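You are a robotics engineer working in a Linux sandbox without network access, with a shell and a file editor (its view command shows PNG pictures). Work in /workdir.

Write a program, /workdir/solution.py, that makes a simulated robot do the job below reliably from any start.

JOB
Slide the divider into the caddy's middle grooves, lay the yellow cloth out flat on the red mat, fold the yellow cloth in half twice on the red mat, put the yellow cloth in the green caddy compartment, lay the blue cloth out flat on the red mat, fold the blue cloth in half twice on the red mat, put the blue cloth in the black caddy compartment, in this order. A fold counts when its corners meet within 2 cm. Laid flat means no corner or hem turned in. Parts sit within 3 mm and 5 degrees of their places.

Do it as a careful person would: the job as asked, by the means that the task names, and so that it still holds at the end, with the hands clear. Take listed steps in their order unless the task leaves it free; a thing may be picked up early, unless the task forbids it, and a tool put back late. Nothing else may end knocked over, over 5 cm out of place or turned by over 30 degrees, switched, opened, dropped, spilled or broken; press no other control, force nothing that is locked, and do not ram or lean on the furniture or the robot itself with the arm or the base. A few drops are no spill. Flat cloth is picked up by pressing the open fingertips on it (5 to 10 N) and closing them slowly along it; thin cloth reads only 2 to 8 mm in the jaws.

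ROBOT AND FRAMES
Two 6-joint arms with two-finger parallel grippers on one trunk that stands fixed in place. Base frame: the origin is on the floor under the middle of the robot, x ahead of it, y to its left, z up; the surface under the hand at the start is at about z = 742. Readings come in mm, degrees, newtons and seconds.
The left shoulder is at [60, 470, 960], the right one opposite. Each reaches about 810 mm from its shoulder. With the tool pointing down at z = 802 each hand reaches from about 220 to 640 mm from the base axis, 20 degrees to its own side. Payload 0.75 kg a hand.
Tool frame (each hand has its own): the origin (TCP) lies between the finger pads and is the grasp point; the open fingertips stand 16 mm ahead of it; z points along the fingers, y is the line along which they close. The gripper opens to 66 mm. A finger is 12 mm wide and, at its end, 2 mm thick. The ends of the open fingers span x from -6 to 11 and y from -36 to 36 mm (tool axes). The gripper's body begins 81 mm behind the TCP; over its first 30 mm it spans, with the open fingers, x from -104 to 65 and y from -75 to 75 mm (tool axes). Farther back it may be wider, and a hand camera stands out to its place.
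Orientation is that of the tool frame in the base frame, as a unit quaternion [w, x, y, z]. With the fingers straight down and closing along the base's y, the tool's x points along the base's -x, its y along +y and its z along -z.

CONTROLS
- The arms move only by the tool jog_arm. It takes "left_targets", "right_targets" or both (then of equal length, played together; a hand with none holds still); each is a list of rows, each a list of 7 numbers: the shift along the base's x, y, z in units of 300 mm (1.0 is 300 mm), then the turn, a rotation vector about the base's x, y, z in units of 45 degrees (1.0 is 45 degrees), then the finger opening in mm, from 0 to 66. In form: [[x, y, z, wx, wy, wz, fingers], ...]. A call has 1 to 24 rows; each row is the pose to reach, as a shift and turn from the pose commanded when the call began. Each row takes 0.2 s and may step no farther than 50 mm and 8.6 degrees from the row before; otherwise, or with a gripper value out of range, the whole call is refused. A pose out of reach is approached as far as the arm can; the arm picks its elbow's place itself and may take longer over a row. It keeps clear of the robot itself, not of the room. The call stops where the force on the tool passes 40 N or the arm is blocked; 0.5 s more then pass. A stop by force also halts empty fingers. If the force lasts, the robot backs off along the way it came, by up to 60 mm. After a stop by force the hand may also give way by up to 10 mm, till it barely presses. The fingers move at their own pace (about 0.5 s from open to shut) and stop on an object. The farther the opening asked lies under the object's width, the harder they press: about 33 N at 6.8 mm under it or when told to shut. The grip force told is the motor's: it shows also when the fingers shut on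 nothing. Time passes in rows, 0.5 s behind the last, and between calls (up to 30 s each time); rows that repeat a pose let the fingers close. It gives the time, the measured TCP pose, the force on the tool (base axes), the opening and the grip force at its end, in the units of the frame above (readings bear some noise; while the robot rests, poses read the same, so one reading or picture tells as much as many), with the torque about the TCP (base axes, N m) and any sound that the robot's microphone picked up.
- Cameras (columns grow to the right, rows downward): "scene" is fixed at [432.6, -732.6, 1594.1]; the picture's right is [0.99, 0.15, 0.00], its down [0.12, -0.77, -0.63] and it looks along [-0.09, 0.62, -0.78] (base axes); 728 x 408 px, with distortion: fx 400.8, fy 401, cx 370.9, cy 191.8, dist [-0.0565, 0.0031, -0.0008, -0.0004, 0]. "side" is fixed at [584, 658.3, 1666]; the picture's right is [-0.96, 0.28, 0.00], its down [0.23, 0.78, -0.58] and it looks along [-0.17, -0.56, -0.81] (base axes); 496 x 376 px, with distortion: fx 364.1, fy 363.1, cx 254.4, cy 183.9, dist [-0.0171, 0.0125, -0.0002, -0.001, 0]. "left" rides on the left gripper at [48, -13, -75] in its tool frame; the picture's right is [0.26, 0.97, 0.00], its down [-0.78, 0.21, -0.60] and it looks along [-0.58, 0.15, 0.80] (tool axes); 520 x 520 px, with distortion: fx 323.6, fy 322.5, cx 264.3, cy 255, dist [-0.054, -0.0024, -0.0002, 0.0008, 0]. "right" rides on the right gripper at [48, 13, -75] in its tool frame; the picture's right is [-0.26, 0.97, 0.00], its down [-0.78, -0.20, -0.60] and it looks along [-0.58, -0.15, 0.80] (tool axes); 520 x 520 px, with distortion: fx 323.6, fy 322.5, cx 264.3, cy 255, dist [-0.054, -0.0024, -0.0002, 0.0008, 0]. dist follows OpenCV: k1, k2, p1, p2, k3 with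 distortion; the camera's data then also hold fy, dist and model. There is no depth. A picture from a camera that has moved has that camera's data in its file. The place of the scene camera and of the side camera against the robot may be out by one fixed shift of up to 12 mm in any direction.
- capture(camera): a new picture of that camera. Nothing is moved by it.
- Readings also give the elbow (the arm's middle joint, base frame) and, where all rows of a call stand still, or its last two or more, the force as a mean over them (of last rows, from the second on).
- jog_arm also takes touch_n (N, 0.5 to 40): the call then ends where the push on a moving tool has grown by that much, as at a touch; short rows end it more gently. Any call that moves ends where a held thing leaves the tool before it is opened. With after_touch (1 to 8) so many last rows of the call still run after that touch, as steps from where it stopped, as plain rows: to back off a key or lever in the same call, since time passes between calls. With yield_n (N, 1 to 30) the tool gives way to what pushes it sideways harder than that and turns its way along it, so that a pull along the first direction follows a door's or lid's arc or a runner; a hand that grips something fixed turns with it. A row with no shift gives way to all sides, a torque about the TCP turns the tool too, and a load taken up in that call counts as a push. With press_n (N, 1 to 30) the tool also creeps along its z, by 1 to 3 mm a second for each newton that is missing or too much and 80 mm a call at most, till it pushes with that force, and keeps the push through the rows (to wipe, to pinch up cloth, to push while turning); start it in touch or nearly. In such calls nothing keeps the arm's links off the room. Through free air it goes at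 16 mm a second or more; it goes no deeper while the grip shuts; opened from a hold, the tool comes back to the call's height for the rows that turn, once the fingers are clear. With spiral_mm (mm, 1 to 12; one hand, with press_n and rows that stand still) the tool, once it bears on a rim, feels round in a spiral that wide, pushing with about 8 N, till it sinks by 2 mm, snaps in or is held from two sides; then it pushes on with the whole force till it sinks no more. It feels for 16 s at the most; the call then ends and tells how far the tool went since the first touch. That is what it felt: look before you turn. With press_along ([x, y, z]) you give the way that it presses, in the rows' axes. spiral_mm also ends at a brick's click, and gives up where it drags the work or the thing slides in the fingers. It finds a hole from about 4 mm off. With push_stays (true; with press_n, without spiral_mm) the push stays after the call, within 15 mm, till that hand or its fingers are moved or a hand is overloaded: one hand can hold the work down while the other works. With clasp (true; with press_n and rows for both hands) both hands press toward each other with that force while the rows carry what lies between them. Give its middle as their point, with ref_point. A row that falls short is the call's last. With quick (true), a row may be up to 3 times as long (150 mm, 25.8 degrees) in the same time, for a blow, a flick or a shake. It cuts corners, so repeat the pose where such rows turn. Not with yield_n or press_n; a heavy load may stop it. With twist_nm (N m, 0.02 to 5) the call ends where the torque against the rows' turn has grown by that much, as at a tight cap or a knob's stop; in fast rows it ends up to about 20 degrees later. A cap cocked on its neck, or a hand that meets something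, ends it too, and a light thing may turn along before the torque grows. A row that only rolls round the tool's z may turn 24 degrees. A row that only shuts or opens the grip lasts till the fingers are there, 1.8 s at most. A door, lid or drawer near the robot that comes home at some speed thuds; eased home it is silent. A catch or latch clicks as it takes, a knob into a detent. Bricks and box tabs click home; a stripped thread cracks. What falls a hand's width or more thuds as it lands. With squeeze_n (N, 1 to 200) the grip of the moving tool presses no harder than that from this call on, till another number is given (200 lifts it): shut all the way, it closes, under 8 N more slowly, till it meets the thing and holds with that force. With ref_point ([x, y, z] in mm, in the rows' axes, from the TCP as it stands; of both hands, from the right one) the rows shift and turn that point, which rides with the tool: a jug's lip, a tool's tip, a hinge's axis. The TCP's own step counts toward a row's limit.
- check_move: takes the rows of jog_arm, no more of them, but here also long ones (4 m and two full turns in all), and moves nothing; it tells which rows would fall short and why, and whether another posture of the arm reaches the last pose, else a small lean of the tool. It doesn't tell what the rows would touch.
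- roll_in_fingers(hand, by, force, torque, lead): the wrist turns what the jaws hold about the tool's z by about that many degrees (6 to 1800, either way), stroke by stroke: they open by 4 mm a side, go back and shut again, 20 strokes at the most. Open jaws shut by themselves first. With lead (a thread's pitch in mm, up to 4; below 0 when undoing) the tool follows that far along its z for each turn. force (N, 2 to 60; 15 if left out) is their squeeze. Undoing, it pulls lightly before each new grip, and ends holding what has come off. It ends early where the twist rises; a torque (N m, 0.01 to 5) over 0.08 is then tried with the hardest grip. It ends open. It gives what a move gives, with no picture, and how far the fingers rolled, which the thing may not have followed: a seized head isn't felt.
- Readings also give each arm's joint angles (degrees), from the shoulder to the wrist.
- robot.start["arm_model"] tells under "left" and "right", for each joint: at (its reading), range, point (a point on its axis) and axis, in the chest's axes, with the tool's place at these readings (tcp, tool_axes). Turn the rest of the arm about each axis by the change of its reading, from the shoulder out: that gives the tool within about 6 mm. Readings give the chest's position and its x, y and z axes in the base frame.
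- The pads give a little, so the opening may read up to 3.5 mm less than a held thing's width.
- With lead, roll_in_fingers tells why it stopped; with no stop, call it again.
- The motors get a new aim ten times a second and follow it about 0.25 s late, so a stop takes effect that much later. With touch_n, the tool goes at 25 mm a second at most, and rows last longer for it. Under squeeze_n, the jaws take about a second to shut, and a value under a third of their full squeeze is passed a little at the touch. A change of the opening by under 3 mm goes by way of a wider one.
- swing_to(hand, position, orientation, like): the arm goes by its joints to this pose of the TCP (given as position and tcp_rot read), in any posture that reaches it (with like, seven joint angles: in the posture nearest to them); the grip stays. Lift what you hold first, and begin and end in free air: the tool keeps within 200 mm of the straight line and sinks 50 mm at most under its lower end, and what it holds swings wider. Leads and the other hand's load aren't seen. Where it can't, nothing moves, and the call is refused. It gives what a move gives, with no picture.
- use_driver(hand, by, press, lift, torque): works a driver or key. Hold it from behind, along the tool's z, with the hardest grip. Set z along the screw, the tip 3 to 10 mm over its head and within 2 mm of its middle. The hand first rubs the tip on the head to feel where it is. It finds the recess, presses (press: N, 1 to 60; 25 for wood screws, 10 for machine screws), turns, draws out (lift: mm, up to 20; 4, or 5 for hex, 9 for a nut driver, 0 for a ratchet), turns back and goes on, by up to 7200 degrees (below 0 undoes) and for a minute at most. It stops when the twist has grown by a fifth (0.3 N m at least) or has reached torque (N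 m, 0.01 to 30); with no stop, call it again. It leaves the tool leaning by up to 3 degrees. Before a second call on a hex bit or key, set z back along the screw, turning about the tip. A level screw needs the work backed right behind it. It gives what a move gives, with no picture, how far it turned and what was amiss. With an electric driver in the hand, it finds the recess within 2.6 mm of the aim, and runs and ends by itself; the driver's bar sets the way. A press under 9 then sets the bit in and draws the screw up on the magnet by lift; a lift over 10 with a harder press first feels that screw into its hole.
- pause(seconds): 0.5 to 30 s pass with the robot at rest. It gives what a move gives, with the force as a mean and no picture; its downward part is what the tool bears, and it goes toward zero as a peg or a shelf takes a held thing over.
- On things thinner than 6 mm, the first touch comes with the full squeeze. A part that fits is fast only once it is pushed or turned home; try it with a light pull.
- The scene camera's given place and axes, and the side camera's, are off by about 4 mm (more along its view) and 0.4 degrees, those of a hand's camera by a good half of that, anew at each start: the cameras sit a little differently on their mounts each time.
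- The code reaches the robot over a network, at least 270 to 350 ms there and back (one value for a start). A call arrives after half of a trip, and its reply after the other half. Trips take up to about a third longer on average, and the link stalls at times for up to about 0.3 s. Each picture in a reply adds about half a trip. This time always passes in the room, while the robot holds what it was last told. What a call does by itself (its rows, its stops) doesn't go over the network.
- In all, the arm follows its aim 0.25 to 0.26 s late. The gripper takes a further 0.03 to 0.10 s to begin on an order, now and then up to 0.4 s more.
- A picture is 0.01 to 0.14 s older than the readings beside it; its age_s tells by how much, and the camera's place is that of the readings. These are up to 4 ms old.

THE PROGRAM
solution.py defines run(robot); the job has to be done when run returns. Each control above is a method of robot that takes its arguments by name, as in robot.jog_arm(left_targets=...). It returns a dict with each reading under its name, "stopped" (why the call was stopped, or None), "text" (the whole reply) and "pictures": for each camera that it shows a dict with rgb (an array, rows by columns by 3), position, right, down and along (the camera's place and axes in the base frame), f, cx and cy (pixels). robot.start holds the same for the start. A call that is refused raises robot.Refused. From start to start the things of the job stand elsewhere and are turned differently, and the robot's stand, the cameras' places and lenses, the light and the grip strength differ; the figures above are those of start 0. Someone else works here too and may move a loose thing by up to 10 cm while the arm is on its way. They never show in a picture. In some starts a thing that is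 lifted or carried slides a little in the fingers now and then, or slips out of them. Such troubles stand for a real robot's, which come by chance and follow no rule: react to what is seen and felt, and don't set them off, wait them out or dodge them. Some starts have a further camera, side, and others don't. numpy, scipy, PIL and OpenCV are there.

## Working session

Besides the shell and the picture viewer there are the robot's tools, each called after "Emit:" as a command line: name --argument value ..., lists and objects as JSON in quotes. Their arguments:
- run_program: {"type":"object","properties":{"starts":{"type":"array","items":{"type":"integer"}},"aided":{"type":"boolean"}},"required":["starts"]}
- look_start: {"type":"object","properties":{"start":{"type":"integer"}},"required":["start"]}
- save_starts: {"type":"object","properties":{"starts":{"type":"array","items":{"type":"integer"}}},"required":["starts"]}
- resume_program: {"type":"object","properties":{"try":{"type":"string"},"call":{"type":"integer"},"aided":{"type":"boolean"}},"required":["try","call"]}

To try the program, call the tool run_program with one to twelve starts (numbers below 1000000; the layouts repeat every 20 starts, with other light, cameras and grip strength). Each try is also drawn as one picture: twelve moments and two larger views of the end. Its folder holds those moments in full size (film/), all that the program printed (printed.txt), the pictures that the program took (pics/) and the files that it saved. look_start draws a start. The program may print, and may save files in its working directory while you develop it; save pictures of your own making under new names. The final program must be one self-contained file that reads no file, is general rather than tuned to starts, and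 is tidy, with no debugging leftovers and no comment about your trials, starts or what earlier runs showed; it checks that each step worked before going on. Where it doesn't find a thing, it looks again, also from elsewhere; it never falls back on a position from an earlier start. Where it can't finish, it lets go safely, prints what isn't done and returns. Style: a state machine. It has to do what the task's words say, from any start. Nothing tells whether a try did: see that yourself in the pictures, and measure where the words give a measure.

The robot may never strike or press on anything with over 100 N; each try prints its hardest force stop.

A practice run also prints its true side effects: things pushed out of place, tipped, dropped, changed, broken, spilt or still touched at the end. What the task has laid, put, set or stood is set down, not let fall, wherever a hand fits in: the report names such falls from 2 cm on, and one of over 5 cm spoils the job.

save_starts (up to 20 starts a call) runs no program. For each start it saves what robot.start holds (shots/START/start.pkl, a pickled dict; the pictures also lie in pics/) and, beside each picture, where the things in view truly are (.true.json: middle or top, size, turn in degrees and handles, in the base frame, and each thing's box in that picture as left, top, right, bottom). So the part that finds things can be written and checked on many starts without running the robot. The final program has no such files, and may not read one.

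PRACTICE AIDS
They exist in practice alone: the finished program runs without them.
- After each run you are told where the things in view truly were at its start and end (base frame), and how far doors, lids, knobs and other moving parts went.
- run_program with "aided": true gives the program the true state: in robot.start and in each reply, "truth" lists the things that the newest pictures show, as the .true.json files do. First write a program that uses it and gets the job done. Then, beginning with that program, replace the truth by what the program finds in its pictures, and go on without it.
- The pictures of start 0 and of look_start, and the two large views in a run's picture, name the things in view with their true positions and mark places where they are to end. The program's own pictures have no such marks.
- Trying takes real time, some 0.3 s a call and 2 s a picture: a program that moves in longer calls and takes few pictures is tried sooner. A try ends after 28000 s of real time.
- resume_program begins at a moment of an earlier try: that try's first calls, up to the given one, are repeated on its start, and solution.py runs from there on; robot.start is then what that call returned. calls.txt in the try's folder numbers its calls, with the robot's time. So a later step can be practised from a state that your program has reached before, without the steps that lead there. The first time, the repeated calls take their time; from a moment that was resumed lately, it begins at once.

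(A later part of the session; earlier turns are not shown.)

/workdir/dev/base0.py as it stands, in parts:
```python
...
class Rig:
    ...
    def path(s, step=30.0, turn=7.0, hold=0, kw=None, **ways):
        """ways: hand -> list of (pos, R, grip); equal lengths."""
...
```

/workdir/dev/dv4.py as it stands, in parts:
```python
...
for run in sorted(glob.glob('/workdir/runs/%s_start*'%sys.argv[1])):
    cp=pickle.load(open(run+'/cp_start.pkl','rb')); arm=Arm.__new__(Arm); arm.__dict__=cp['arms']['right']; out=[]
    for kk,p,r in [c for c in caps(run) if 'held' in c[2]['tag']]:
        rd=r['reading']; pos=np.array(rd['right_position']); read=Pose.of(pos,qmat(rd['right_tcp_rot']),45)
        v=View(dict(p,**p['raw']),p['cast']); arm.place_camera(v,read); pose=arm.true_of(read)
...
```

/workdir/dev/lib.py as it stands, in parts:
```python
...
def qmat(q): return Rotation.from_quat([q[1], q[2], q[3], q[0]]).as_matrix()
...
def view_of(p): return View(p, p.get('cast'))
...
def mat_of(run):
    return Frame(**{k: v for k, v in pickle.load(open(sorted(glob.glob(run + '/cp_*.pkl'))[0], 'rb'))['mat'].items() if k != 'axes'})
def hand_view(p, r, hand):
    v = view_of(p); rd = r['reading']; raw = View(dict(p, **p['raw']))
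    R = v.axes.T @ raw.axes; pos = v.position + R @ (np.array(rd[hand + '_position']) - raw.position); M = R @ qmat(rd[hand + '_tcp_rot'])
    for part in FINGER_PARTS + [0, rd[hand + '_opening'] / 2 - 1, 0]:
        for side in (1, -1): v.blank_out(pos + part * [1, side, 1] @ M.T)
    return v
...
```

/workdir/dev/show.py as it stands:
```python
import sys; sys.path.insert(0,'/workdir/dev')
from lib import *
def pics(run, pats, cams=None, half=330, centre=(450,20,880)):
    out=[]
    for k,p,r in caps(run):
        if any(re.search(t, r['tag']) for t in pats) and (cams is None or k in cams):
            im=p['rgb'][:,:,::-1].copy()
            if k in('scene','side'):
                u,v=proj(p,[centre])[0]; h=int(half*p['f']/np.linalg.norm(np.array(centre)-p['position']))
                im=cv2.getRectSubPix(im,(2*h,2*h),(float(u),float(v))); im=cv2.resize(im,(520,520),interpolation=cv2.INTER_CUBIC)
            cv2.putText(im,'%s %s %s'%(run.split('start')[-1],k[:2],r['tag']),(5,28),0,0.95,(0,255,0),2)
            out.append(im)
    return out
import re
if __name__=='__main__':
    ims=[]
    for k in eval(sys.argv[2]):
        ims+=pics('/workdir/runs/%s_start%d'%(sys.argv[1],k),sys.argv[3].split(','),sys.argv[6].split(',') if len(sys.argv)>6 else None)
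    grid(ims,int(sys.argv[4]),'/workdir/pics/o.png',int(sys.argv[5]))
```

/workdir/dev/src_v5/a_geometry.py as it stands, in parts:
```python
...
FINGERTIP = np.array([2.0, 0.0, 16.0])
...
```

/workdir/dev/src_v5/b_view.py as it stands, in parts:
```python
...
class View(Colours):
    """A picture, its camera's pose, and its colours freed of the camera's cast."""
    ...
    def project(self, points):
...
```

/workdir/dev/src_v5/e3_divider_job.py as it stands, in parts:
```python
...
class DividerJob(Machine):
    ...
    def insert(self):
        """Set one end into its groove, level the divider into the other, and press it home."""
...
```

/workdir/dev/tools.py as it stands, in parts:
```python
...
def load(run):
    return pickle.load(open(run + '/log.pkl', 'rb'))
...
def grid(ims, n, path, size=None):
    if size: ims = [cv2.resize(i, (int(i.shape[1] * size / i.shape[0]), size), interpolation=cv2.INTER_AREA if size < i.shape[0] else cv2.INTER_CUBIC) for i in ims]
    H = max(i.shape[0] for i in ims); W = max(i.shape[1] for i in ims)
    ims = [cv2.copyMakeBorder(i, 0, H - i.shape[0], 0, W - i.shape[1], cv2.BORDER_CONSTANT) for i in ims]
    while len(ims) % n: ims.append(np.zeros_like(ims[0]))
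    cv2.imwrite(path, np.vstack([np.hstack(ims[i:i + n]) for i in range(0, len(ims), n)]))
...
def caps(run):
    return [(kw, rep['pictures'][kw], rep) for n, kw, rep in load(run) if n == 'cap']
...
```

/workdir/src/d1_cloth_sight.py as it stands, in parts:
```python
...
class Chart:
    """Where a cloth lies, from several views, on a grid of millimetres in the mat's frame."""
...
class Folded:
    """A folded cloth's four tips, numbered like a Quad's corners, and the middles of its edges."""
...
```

View /workdir/pics/o.png

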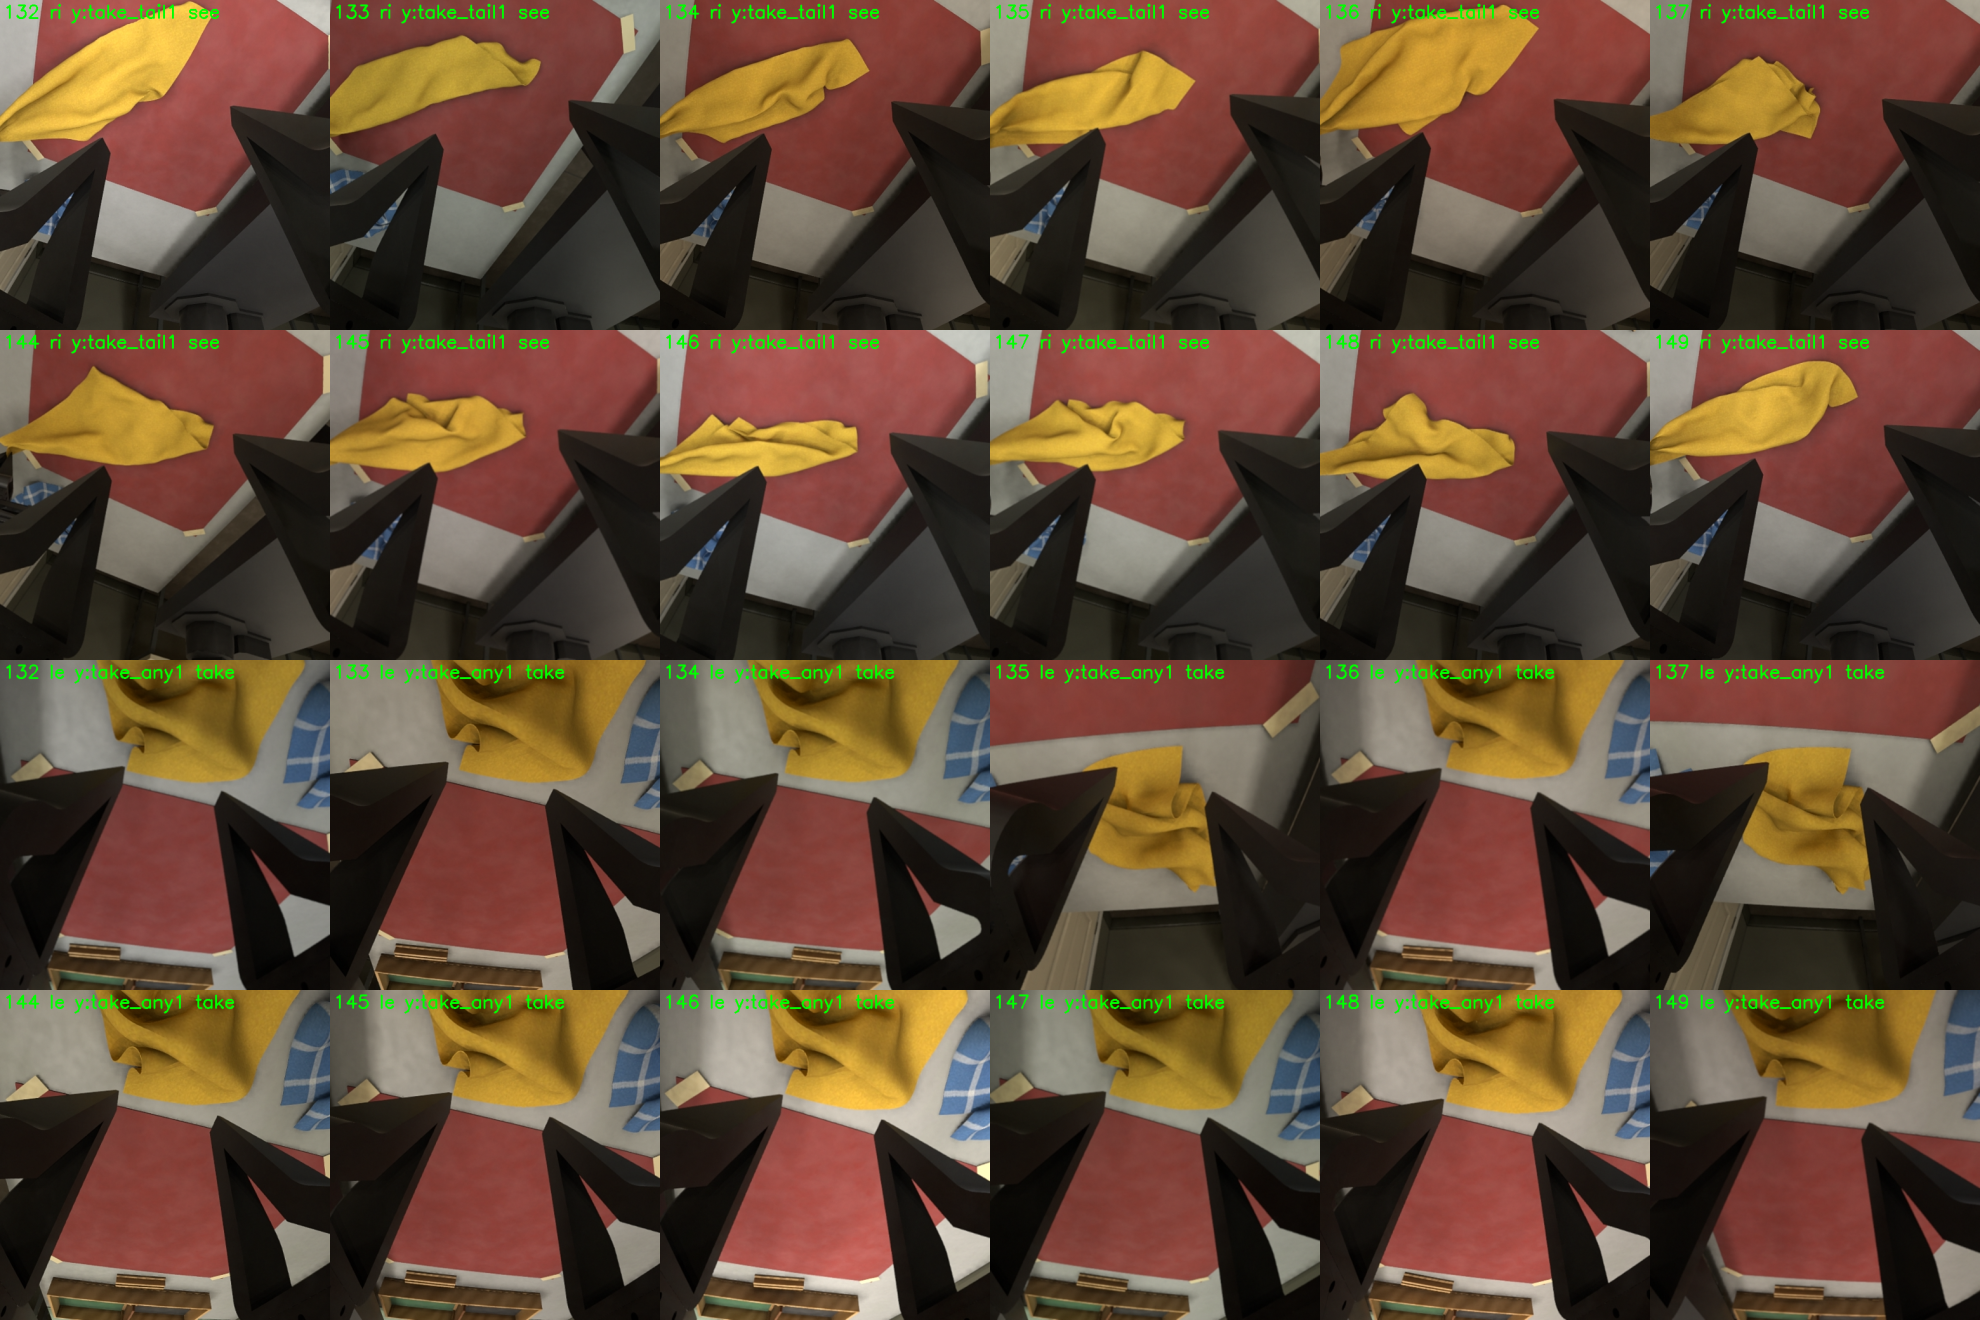

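```bash
cd /workdir/dev && sed -n 1,125p ../src/b_view.py && cat lib.py charts.py | head -80
```

```text
# ---------------------------------------------------------------- pictures

def disc(radius):
    return cv2.getStructuringElement(cv2.MORPH_ELLIPSE, (2 * radius + 1, 2 * radius + 1))


def morph(mask, operation, radius):
    return cv2.morphologyEx(mask.astype(np.uint8), operation, disc(radius)) > 0


def largest_part(mask):
    labels, count = ndimage.label(mask)
    return labels == 1 + np.bincount(labels.ravel())[1:].argmax() if count else mask


class Colours:
    """Log ratios of red and of blue to green, and the brightness."""

    def __init__(self, red, blue, bright):
        self.red, self.blue, self.bright = red, blue, bright

    def is_mat(self):
        return (self.red > 0.42) & (self.blue > -0.26) & (self.blue < 0.2) & (self.bright > 38)

    def is_table(self):
        return (np.abs(self.red) < 0.16) & (np.abs(self.blue) < 0.14) & (self.bright > 72)

    def is_yellow(self):
        return (self.blue < -0.8) & (self.red < 0.55) & (self.red > 0.05) & (self.bright > 35)

    def is_blue(self):
        return (self.blue > 0.13) & (self.red < -0.08) & (self.bright > 34)

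    def is_green(self):
        return (self.red < -0.17) & (self.blue < -0.1) & (self.bright > 35)

    def is_brown(self, low, high):
        """Whether the hue lies in a range, on a scale from red at 0 to yellow at 1."""
        red, blue = np.exp(self.red), np.exp(self.blue)
        hue = (1 - blue) / np.maximum(red - blue, 1e-3)
        return (hue > low) & (hue < high) & (self.red - self.blue > 0.3) & (self.bright > 30)


class View(Colours):
    """A picture, its camera's pose, and its colours freed of the camera's cast."""

    MAT_TINT = np.array([0.70, -0.04])

    def __init__(self, picture, cast=None):
        self.rgb = np.asarray(picture["rgb"]).astype(np.float32)
        self.height, self.width = self.rgb.shape[:2]
        self.position = np.array(picture["position"], float)
        axes = np.array([picture["right"], picture["down"], picture["along"]], float)
        self.axes = Rotation.from_matrix(axes).as_matrix()
        self.focal = np.array([picture["f"], picture.get("fy", picture["f"])], float)
        self.centre = np.array([picture["cx"], picture["cy"]], float)
        self.dist = np.array(picture.get("dist", np.zeros(5)), float)
        smooth = cv2.GaussianBlur(self.rgb, (0, 0), 0.8) + 2.0
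        tint = np.log(smooth[..., [0, 2]] / smooth[..., [1]])
        mat = (tint[..., 0] > 0.48) & (np.abs(tint[..., 1] + 0.12) < 0.22) & (smooth[..., 0] > 60)
        self.cast = np.median(tint[mat], axis=0) - self.MAT_TINT if cast is None and mat.sum() > 3000 else cast
        tint -= (0.03, -0.08) if self.cast is None else self.cast
        super().__init__(tint[..., 0], tint[..., 1], smooth.max(axis=2))
        self.clear = np.pad(np.ones((self.height - 6, self.width - 6), np.uint8), 3)

    def project(self, points):
        local = (np.atleast_2d(points) - self.position) @ self.axes.T
        depth = np.maximum(local[:, 2], 1.0)
        x, y = local[:, 0] / depth, local[:, 1] / depth
        k1, k2, p1, p2, k3 = self.dist
        r2 = np.minimum(x * x + y * y, 3.0)
        radial = 1 + r2 * (k1 + r2 * (k2 + r2 * k3))
        u = x * radial + 2 * p1 * x * y + p2 * (r2 + 2 * x * x)
        v = y * radial + p1 * (r2 + 2 * y * y) + 2 * p2 * x * y
        pixels = np.c_[u, v] * self.focal + self.centre
        pixels[(local[:, 2] < 1.0) | (r2 >= 3.0)] = -1e4
        return pixels

    def local_rays(self, pixels):
        matrix = np.array([[self.focal[0], 0, self.centre[0]], [0, self.focal[1], self.centre[1]], [0, 0, 1]])
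        flat = cv2.undistortPoints(np.asarray(pixels, float).reshape(-1, 1, 2), matrix, self.dist).reshape(-1, 2)
        return np.c_[flat, np.ones(len(flat))]

    def on_plane(self, pixels, z):
        rays = self.local_rays(pixels) @ self.axes
        reach = (z - self.position[2]) / np.minimum(rays[:, 2], -1e-3)
        return self.position[:2] + rays[:, :2] * reach[:, None]

    def inside(self, pixels, margin=0):
        return ((pixels >= margin) & (pixels <= [self.width - 1 - margin, self.height - 1 - margin])).all(axis=-1)

    def sample(self, image, pixels):
        pixels = np.asarray(pixels, float)
        return ndimage.map_coordinates(image, [pixels[..., 1], pixels[..., 0]], order=1, mode="nearest")

    def correct(self, shift, turned, pivot):
        """Move the camera with a rigid motion about a pivot."""
        self.position = pivot + shift + turned @ (self.position - pivot)
        self.axes = self.axes @ turned.T

    def colours_at(self, points):
        """The colours seen at a grid of points, black where the picture does not show them."""
        pixels = self.project(points.reshape(-1, 3)).astype(np.float32).reshape(*points.shape[:2], 2)
        return Colours(*(cv2.remap(layer.astype(np.float32), pixels, None, cv2.INTER_LINEAR)
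                         for layer in (self.red, self.blue, self.bright * self.clear)))

    def blank_out(self, points):
        """Disregard the part of the picture that a convex body with these corners covers."""
        local = (points - self.position) @ self.axes.T
        pixels = local[:, :2] / np.maximum(local[:, 2:], 3) * self.focal + self.centre
        cv2.fillConvexPoly(self.clear, cv2.convexHull(np.clip(pixels, -3000, 3000).astype(np.int32)), 0)

    def edge_offsets(self, pixels, outward):
        """How far outward from these pixels, to a fraction, one colour gives way to another."""
        steps = np.arange(-3.5, 3.6, 0.5)
        line = pixels[:, None] + steps[None, :, None] * outward[:, None]
        colours = np.stack([self.sample(self.rgb[..., k], line) for k in range(3)], axis=-1)
        inner = colours[:, :2].mean(axis=1, keepdims=True)
        change = colours[:, -2:].mean(axis=1, keepdims=True) - inner
        share = ((colours - inner) * change).sum(axis=-1) / np.maximum((change ** 2).sum(axis=-1), 100)
        return steps[-1] + 0.25 - 0.5 * np.clip(share, 0, 1).sum(axis=1)

    def sharpness_at(self, points):
import glob
for _f in sorted(glob.glob('/workdir/src/*.py')):
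    exec(compile(open(_f).read(), _f, 'exec'))
from tools import *
def qmat(q): return Rotation.from_quat([q[1], q[2], q[3], q[0]]).as_matrix()
def truth_of(i):
    d = {}
    for f in glob.glob(f'/workdir/shots/{i % 20}/pics/*.true.json'):
        for t in json.load(open(f))['things']: d[t['name']] = t
    return d
np.set_printoptions(suppress=True, precision=2, linewidth=170)
def view_of(p): return View(p, p.get('cast'))
def fix_casts(run):
    first = {}; out = caps(run)
    for k, p, r in out: p['cast'] = first.setdefault(k, p.get('cast'))
    return out
def draw_chart(ch, views, scale=0.6, marks=()):
    local = np.stack(np.meshgrid(*map(np.arange, ch.LOW, ch.HIGH), indexing="ij"), axis=-1)
    pts = np.concatenate([ch.mat.world(local), np.full((*local.shape[:2], 1), 743.5)], axis=-1)
    acc = np.zeros((*pts.shape[:2], 3)); W = np.zeros(pts.shape[:2]) + 1e-12
    for v in views:
        px = v.project(pts.reshape(-1, 3)).astype(np.float32).reshape(*pts.shape[:2], 2)
        im = cv2.remap(v.rgb, px, None, cv2.INTER_CUBIC); c = v.colours_at(pts)
        good = (c.is_mat() | c.is_table() | c.is_blue() | (c.blue < -0.5) & (c.bright > 35) | (c.bright > 90))
        w = (v.sharpness_at(pts) * (0.02 * (c.bright > 0) + cv2.GaussianBlur(morph(good, cv2.MORPH_CLOSE, 4).astype(np.float32), (0, 0), 2))) ** 4
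        acc += w[..., None] * im; W += w
    im = np.clip(acc / W[..., None] * 1.15, 0, 255).astype(np.uint8)[::-1, ::-1, ::-1].copy()
    def P(xy):
        c = ch.HIGH - 1 - ch.mat.local(xy); return (int(c[1]), int(c[0]))
    if ch.area > 500:
        o, free = ch.outline()
        for p, f in zip(o[::4], free[::4]): cv2.circle(im, P(p), 1, (0, 255, 0) if f else (255, 0, 255), -1)
        for c in ch.corners():
            cv2.circle(im, P(c.tip), 6, (255, 255, 255), 1); cv2.putText(im, '%.0f/%.1f' % (c.angle, c.doubt), P(c.tip - 12 * c.inward), 0, 0.55, (255, 255, 255), 2)
    for m in marks: cv2.drawMarker(im, P(m), (255, 255, 0), 0, 14, 2)
    return cv2.resize(im, None, fx=scale, fy=scale, interpolation=cv2.INTER_AREA)
def mat_of(run):
    return Frame(**{k: v for k, v in pickle.load(open(sorted(glob.glob(run + '/cp_*.pkl'))[0], 'rb'))['mat'].items() if k != 'axes'})
def hand_view(p, r, hand):
    v = view_of(p); rd = r['reading']; raw = View(dict(p, **p['raw']))
    R = v.axes.T @ raw.axes; pos = v.position + R @ (np.array(rd[hand + '_position']) - raw.position); M = R @ qmat(rd[hand + '_tcp_rot'])
    for part in FINGER_PARTS + [0, rd[hand + '_opening'] / 2 - 1, 0]:
        for side in (1, -1): v.blank_out(pos + part * [1, side, 1] @ M.T)
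    return v
def any_view(k, p, r): return hand_view(p, r, k) if k in HANDS else view_of(p)
import sys; sys.path.insert(0,'/workdir/dev')
from lib import *
import re
def pinches(run, state):
    """fingertip pairs where the hands came down in that state"""
    out=[]; lines=[l for l in open(run+'/trace.txt') if (' '+state+' ') in l and 'pinch' in l]
    for l in lines[1:2]:
        for m in re.finditer(r'\| (\w) tip\[([^\]]*)\] aim\S*.*? yaw(-?\d+).*? o([\d.]+)', l):
            tip=np.array(m.group(2).split(),float)[:2]; d=toward(float(m.group(3))+90)*float(m.group(4))/2
            out+= [tip+d, tip-d]
    ops=re.findall(r' o([\d.]+) g(\d+)', lines[-1]) if lines else []
    return out, ' '.join('%s/%s'%o for o in ops)
def chart_img(run, state, crop=(60,560,0,500), scale=0.62, sub='see', marks_from=None):
    vs=[view_of(p) for k,p,r in caps(run) if r['tag'].startswith(state+' ') and re.search(sub, r['tag'])]
    if not vs: return None
    ch=Chart(mat_of(run),'yellow' if state[0]=='y' else 'blue',vs); marks,ops=pinches(run,marks_from or state)
    im=draw_chart(ch,vs,1.0,marks)
    im=im[crop[0]:crop[1], im.shape[1]-crop[3]:im.shape[1]-crop[2]].copy()
    cv2.putText(im,'%s %s %d %s'%(run.split('start')[-1],state[2:].replace('take_','')[:4]+state[-1],ch.area//1000,ops),(5,26),0,0.9,(255,255,255),2)
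    return cv2.resize(im,None,fx=scale,fy=scale,interpolation=cv2.INTER_AREA)
def states(run): return [l.split()[1] for l in open(run+'/trace.txt') if l.startswith('==')]
if __name__=='__main__':
    ims=[]
    for k in eval(sys.argv[2]):
        run='/workdir/runs/%s_start%d'%(sys.argv[1],k)
        for st in states(run):
            if any(re.search(t,st) for t in sys.argv[3].split(',')):
                im=chart_img(run,st,scale=float(sys.argv[5]) if len(sys.argv)>5 else 0.62)
                if im is not None: ims.append(im)
    grid(ims,int(sys.argv[4]),'/workdir/pics/o.png')
```

```bash
cd /workdir/dev && cat > t12.py <<'EOF'
import sys; sys.path.insert(0,'/workdir/dev')
from charts import *
ims=[]
for k in [147,150,151,153,146,148,152,154]:
    run='/workdir/runs/023_start%d'%k; C=caps(run); mat=mat_of(run)
    col='yellow' if k<150 else 'blue'; st=col[0]
    once=[hand_view(p,r,c) for c,p,r in C if r['tag'].startswith(st+':check_once1 ')]
    close=[hand_view(p,r,c) for c,p,r in C if r['tag'].startswith(st+':take_hem1 look')][:1]
    c,p,r=[x for x in C if x[2]['tag'].startswith(st+':take_hem1 ') and 'shut' in x[2]['tag']][0]
    h=[Folded(Chart(mat,col,v)).middles[1] for v in (once,close,once+close)]
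    v=view_of(p); rd=r['reading']; raw=View(dict(p,**p['raw']))
    R=v.axes.T@raw.axes; pos=v.position+R@(np.array(rd['right_position'])-raw.position); M=R@qmat(rd['right_tcp_rot'])
    err=pickle.load(open(run+'/cp_start.pkl','rb'))['arms']['right']['errors']
    pos=pos-M@err[9:12]
    print(k,np.round(h,1)[:,1],'tip',(pos+M@FINGERTIP).round(1),'seat',err[9:].round(1))
    for view in (close[0],v):
        g=np.stack(np.meshgrid(np.arange(30,-30,-0.2),np.arange(45,-45,-0.2),indexing='ij'),-1)[...,::-1]+h[2]
        pts=np.concatenate([g,np.full((*g.shape[:2],1),743.)],-1)
        px=view.project(pts.reshape(-1,3)).astype(np.float32).reshape(*pts.shape[:2],2)
        im=np.clip(cv2.remap(view.rgb,px,None,cv2.INTER_CUBIC)[...,::-1]*1.3,0,255).astype(np.uint8).copy()
        P=lambda xy:(int((45-(xy[0]-h[2][0]))/0.2),int((30-(xy[1]-h[2][1]))/0.2))
        cv2.line(im,(0,150),(450,150),(0,255,0),1)
        for x in (-6,11): cv2.drawMarker(im,P((pos+M@[x,0,16])[:2]),(255,255,0),0,14,1)
        cv2.putText(im,str(k),(5,20),0,0.7,(0,255,0),2); ims.append(im)
grid(ims,4,'/workdir/pics/o.png')
EOF
rm -f ../pics/o.png; python3 t12.py
```

```text
147 [-57.4 -56.4 -57.4] tip [442. -55. 743.] seat [ 0.2  2.1 -1.3 -0.1 -0.2 -0. ]
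150 [-57.3 -56.3 -57.3] tip [431.6 -54.4 743.4] seat [ 1.7  0.9  0.2 -0.2  0.2 -0. ]
151 [-59.8 -56.9 -56.9] tip [430.4 -55.3 743.1] seat [ 0.4 -0.7  1.7  0.   0.1  0. ]
153 [-54.8 -51.8 -51.8] tip [438.7 -47.3 743.3] seat [ 1.5 -1.9 -2.1  0.4 -0.1  0. ]
146 [-56. -50. -51.] tip [428.2 -45.1 742.5] seat [-0.7  1.3  2.1 -0.2  0.  -0. ]
148 [-50.9 -47.9 -48.9] tip [431.9 -46.7 743.8] seat [-0.1  3.   0.4  0.  -0.  -0. ]
152 [-53.7 -51.3 -51.7] tip [428.4 -43.5 745.3] seat [-0.2  1.8  2.4 -0.2 -0.1 -0. ]
154 [-56.3 -55.7 -56.3] tip [432.4 -53.1 744.1] seat [ 1.1  0.4 -0.5  0.1 -0.3 -0. ]
```

View /workdir/pics/o.png

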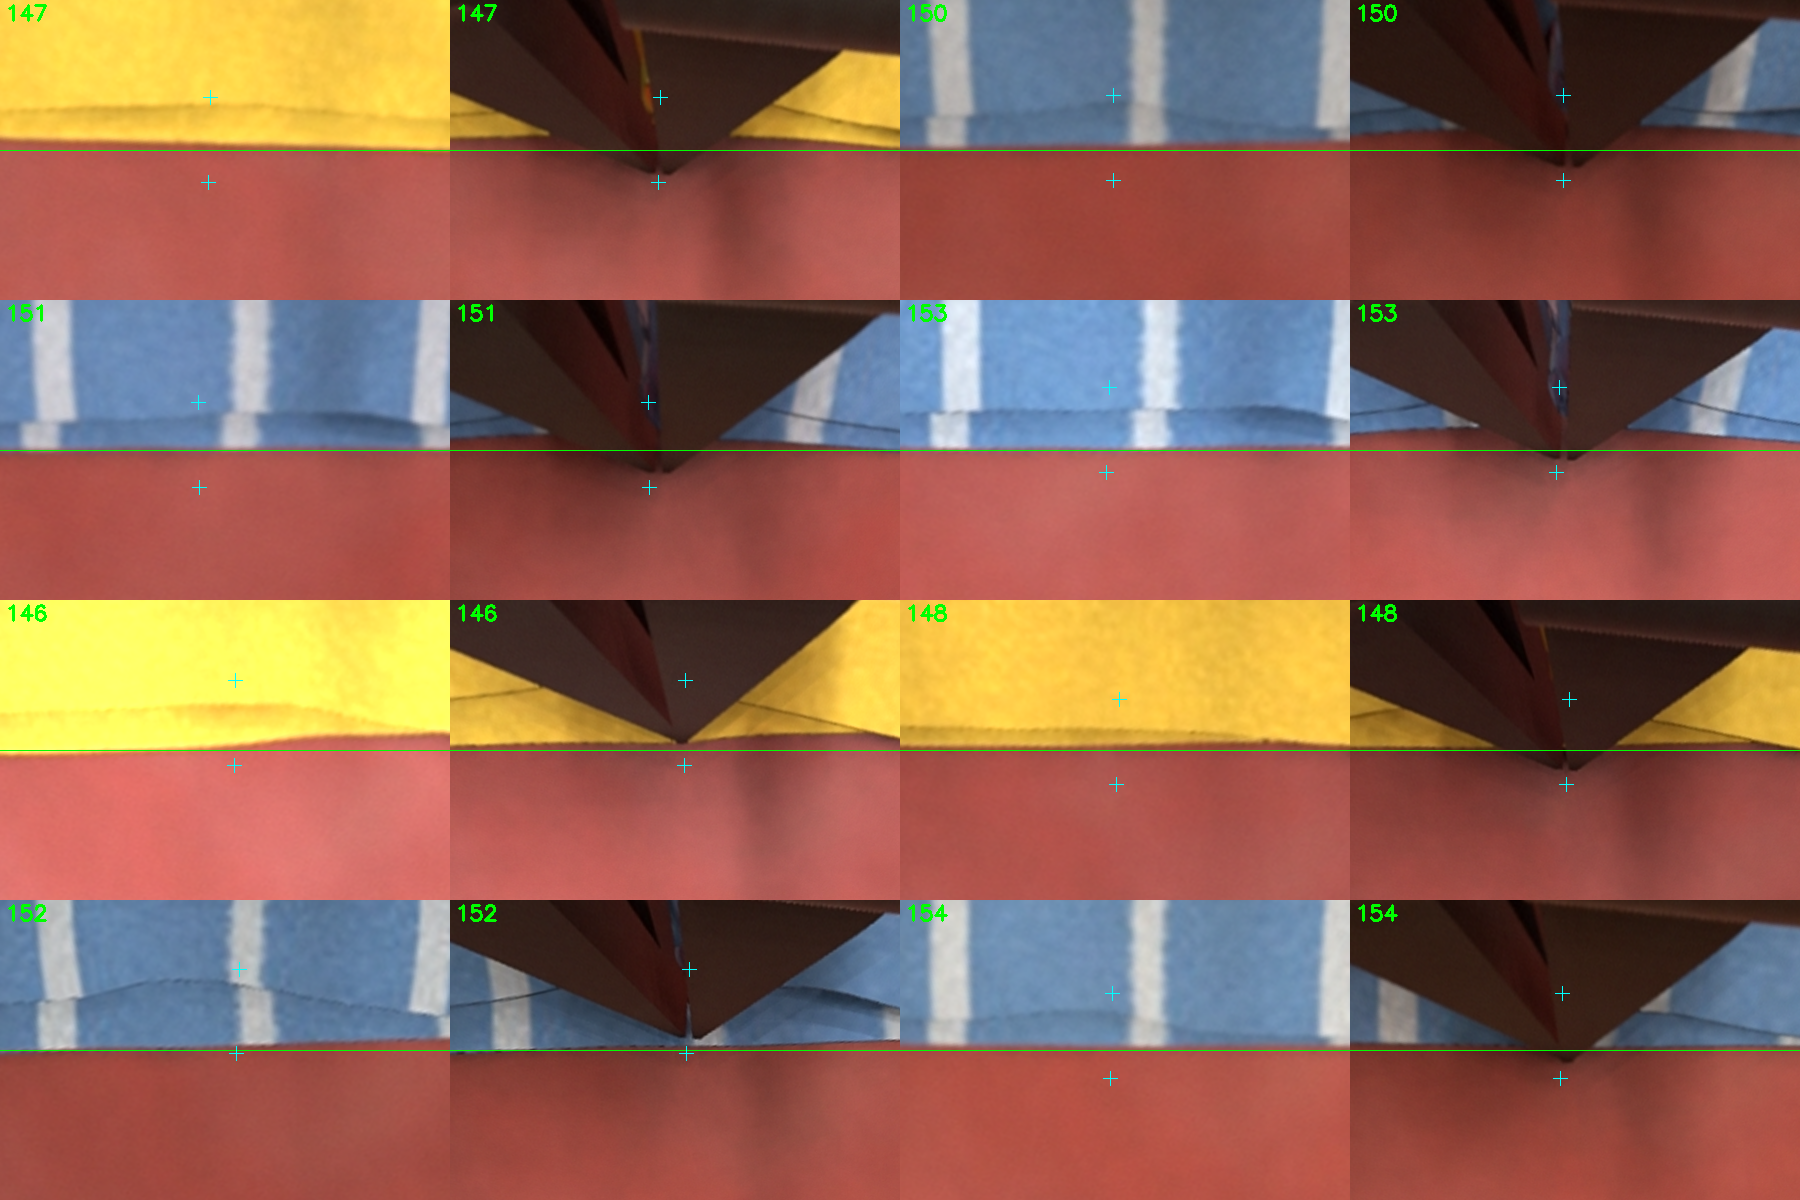

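```bash
cd /workdir/dev && rm -f ../pics/o.png && python3 - <<'EOF'
import sys; sys.path.insert(0,'/workdir/dev')
from show import *
ims=[]
for k in (147,150,151,153):
    ims+=pics('/workdir/runs/023_start%d'%k,['check_twice1 .*closeup','check_twice1 see'],['right','left'])[:4]
grid(ims,4,'/workdir/pics/o.png',480)
EOF
```

```text
(no output)
```

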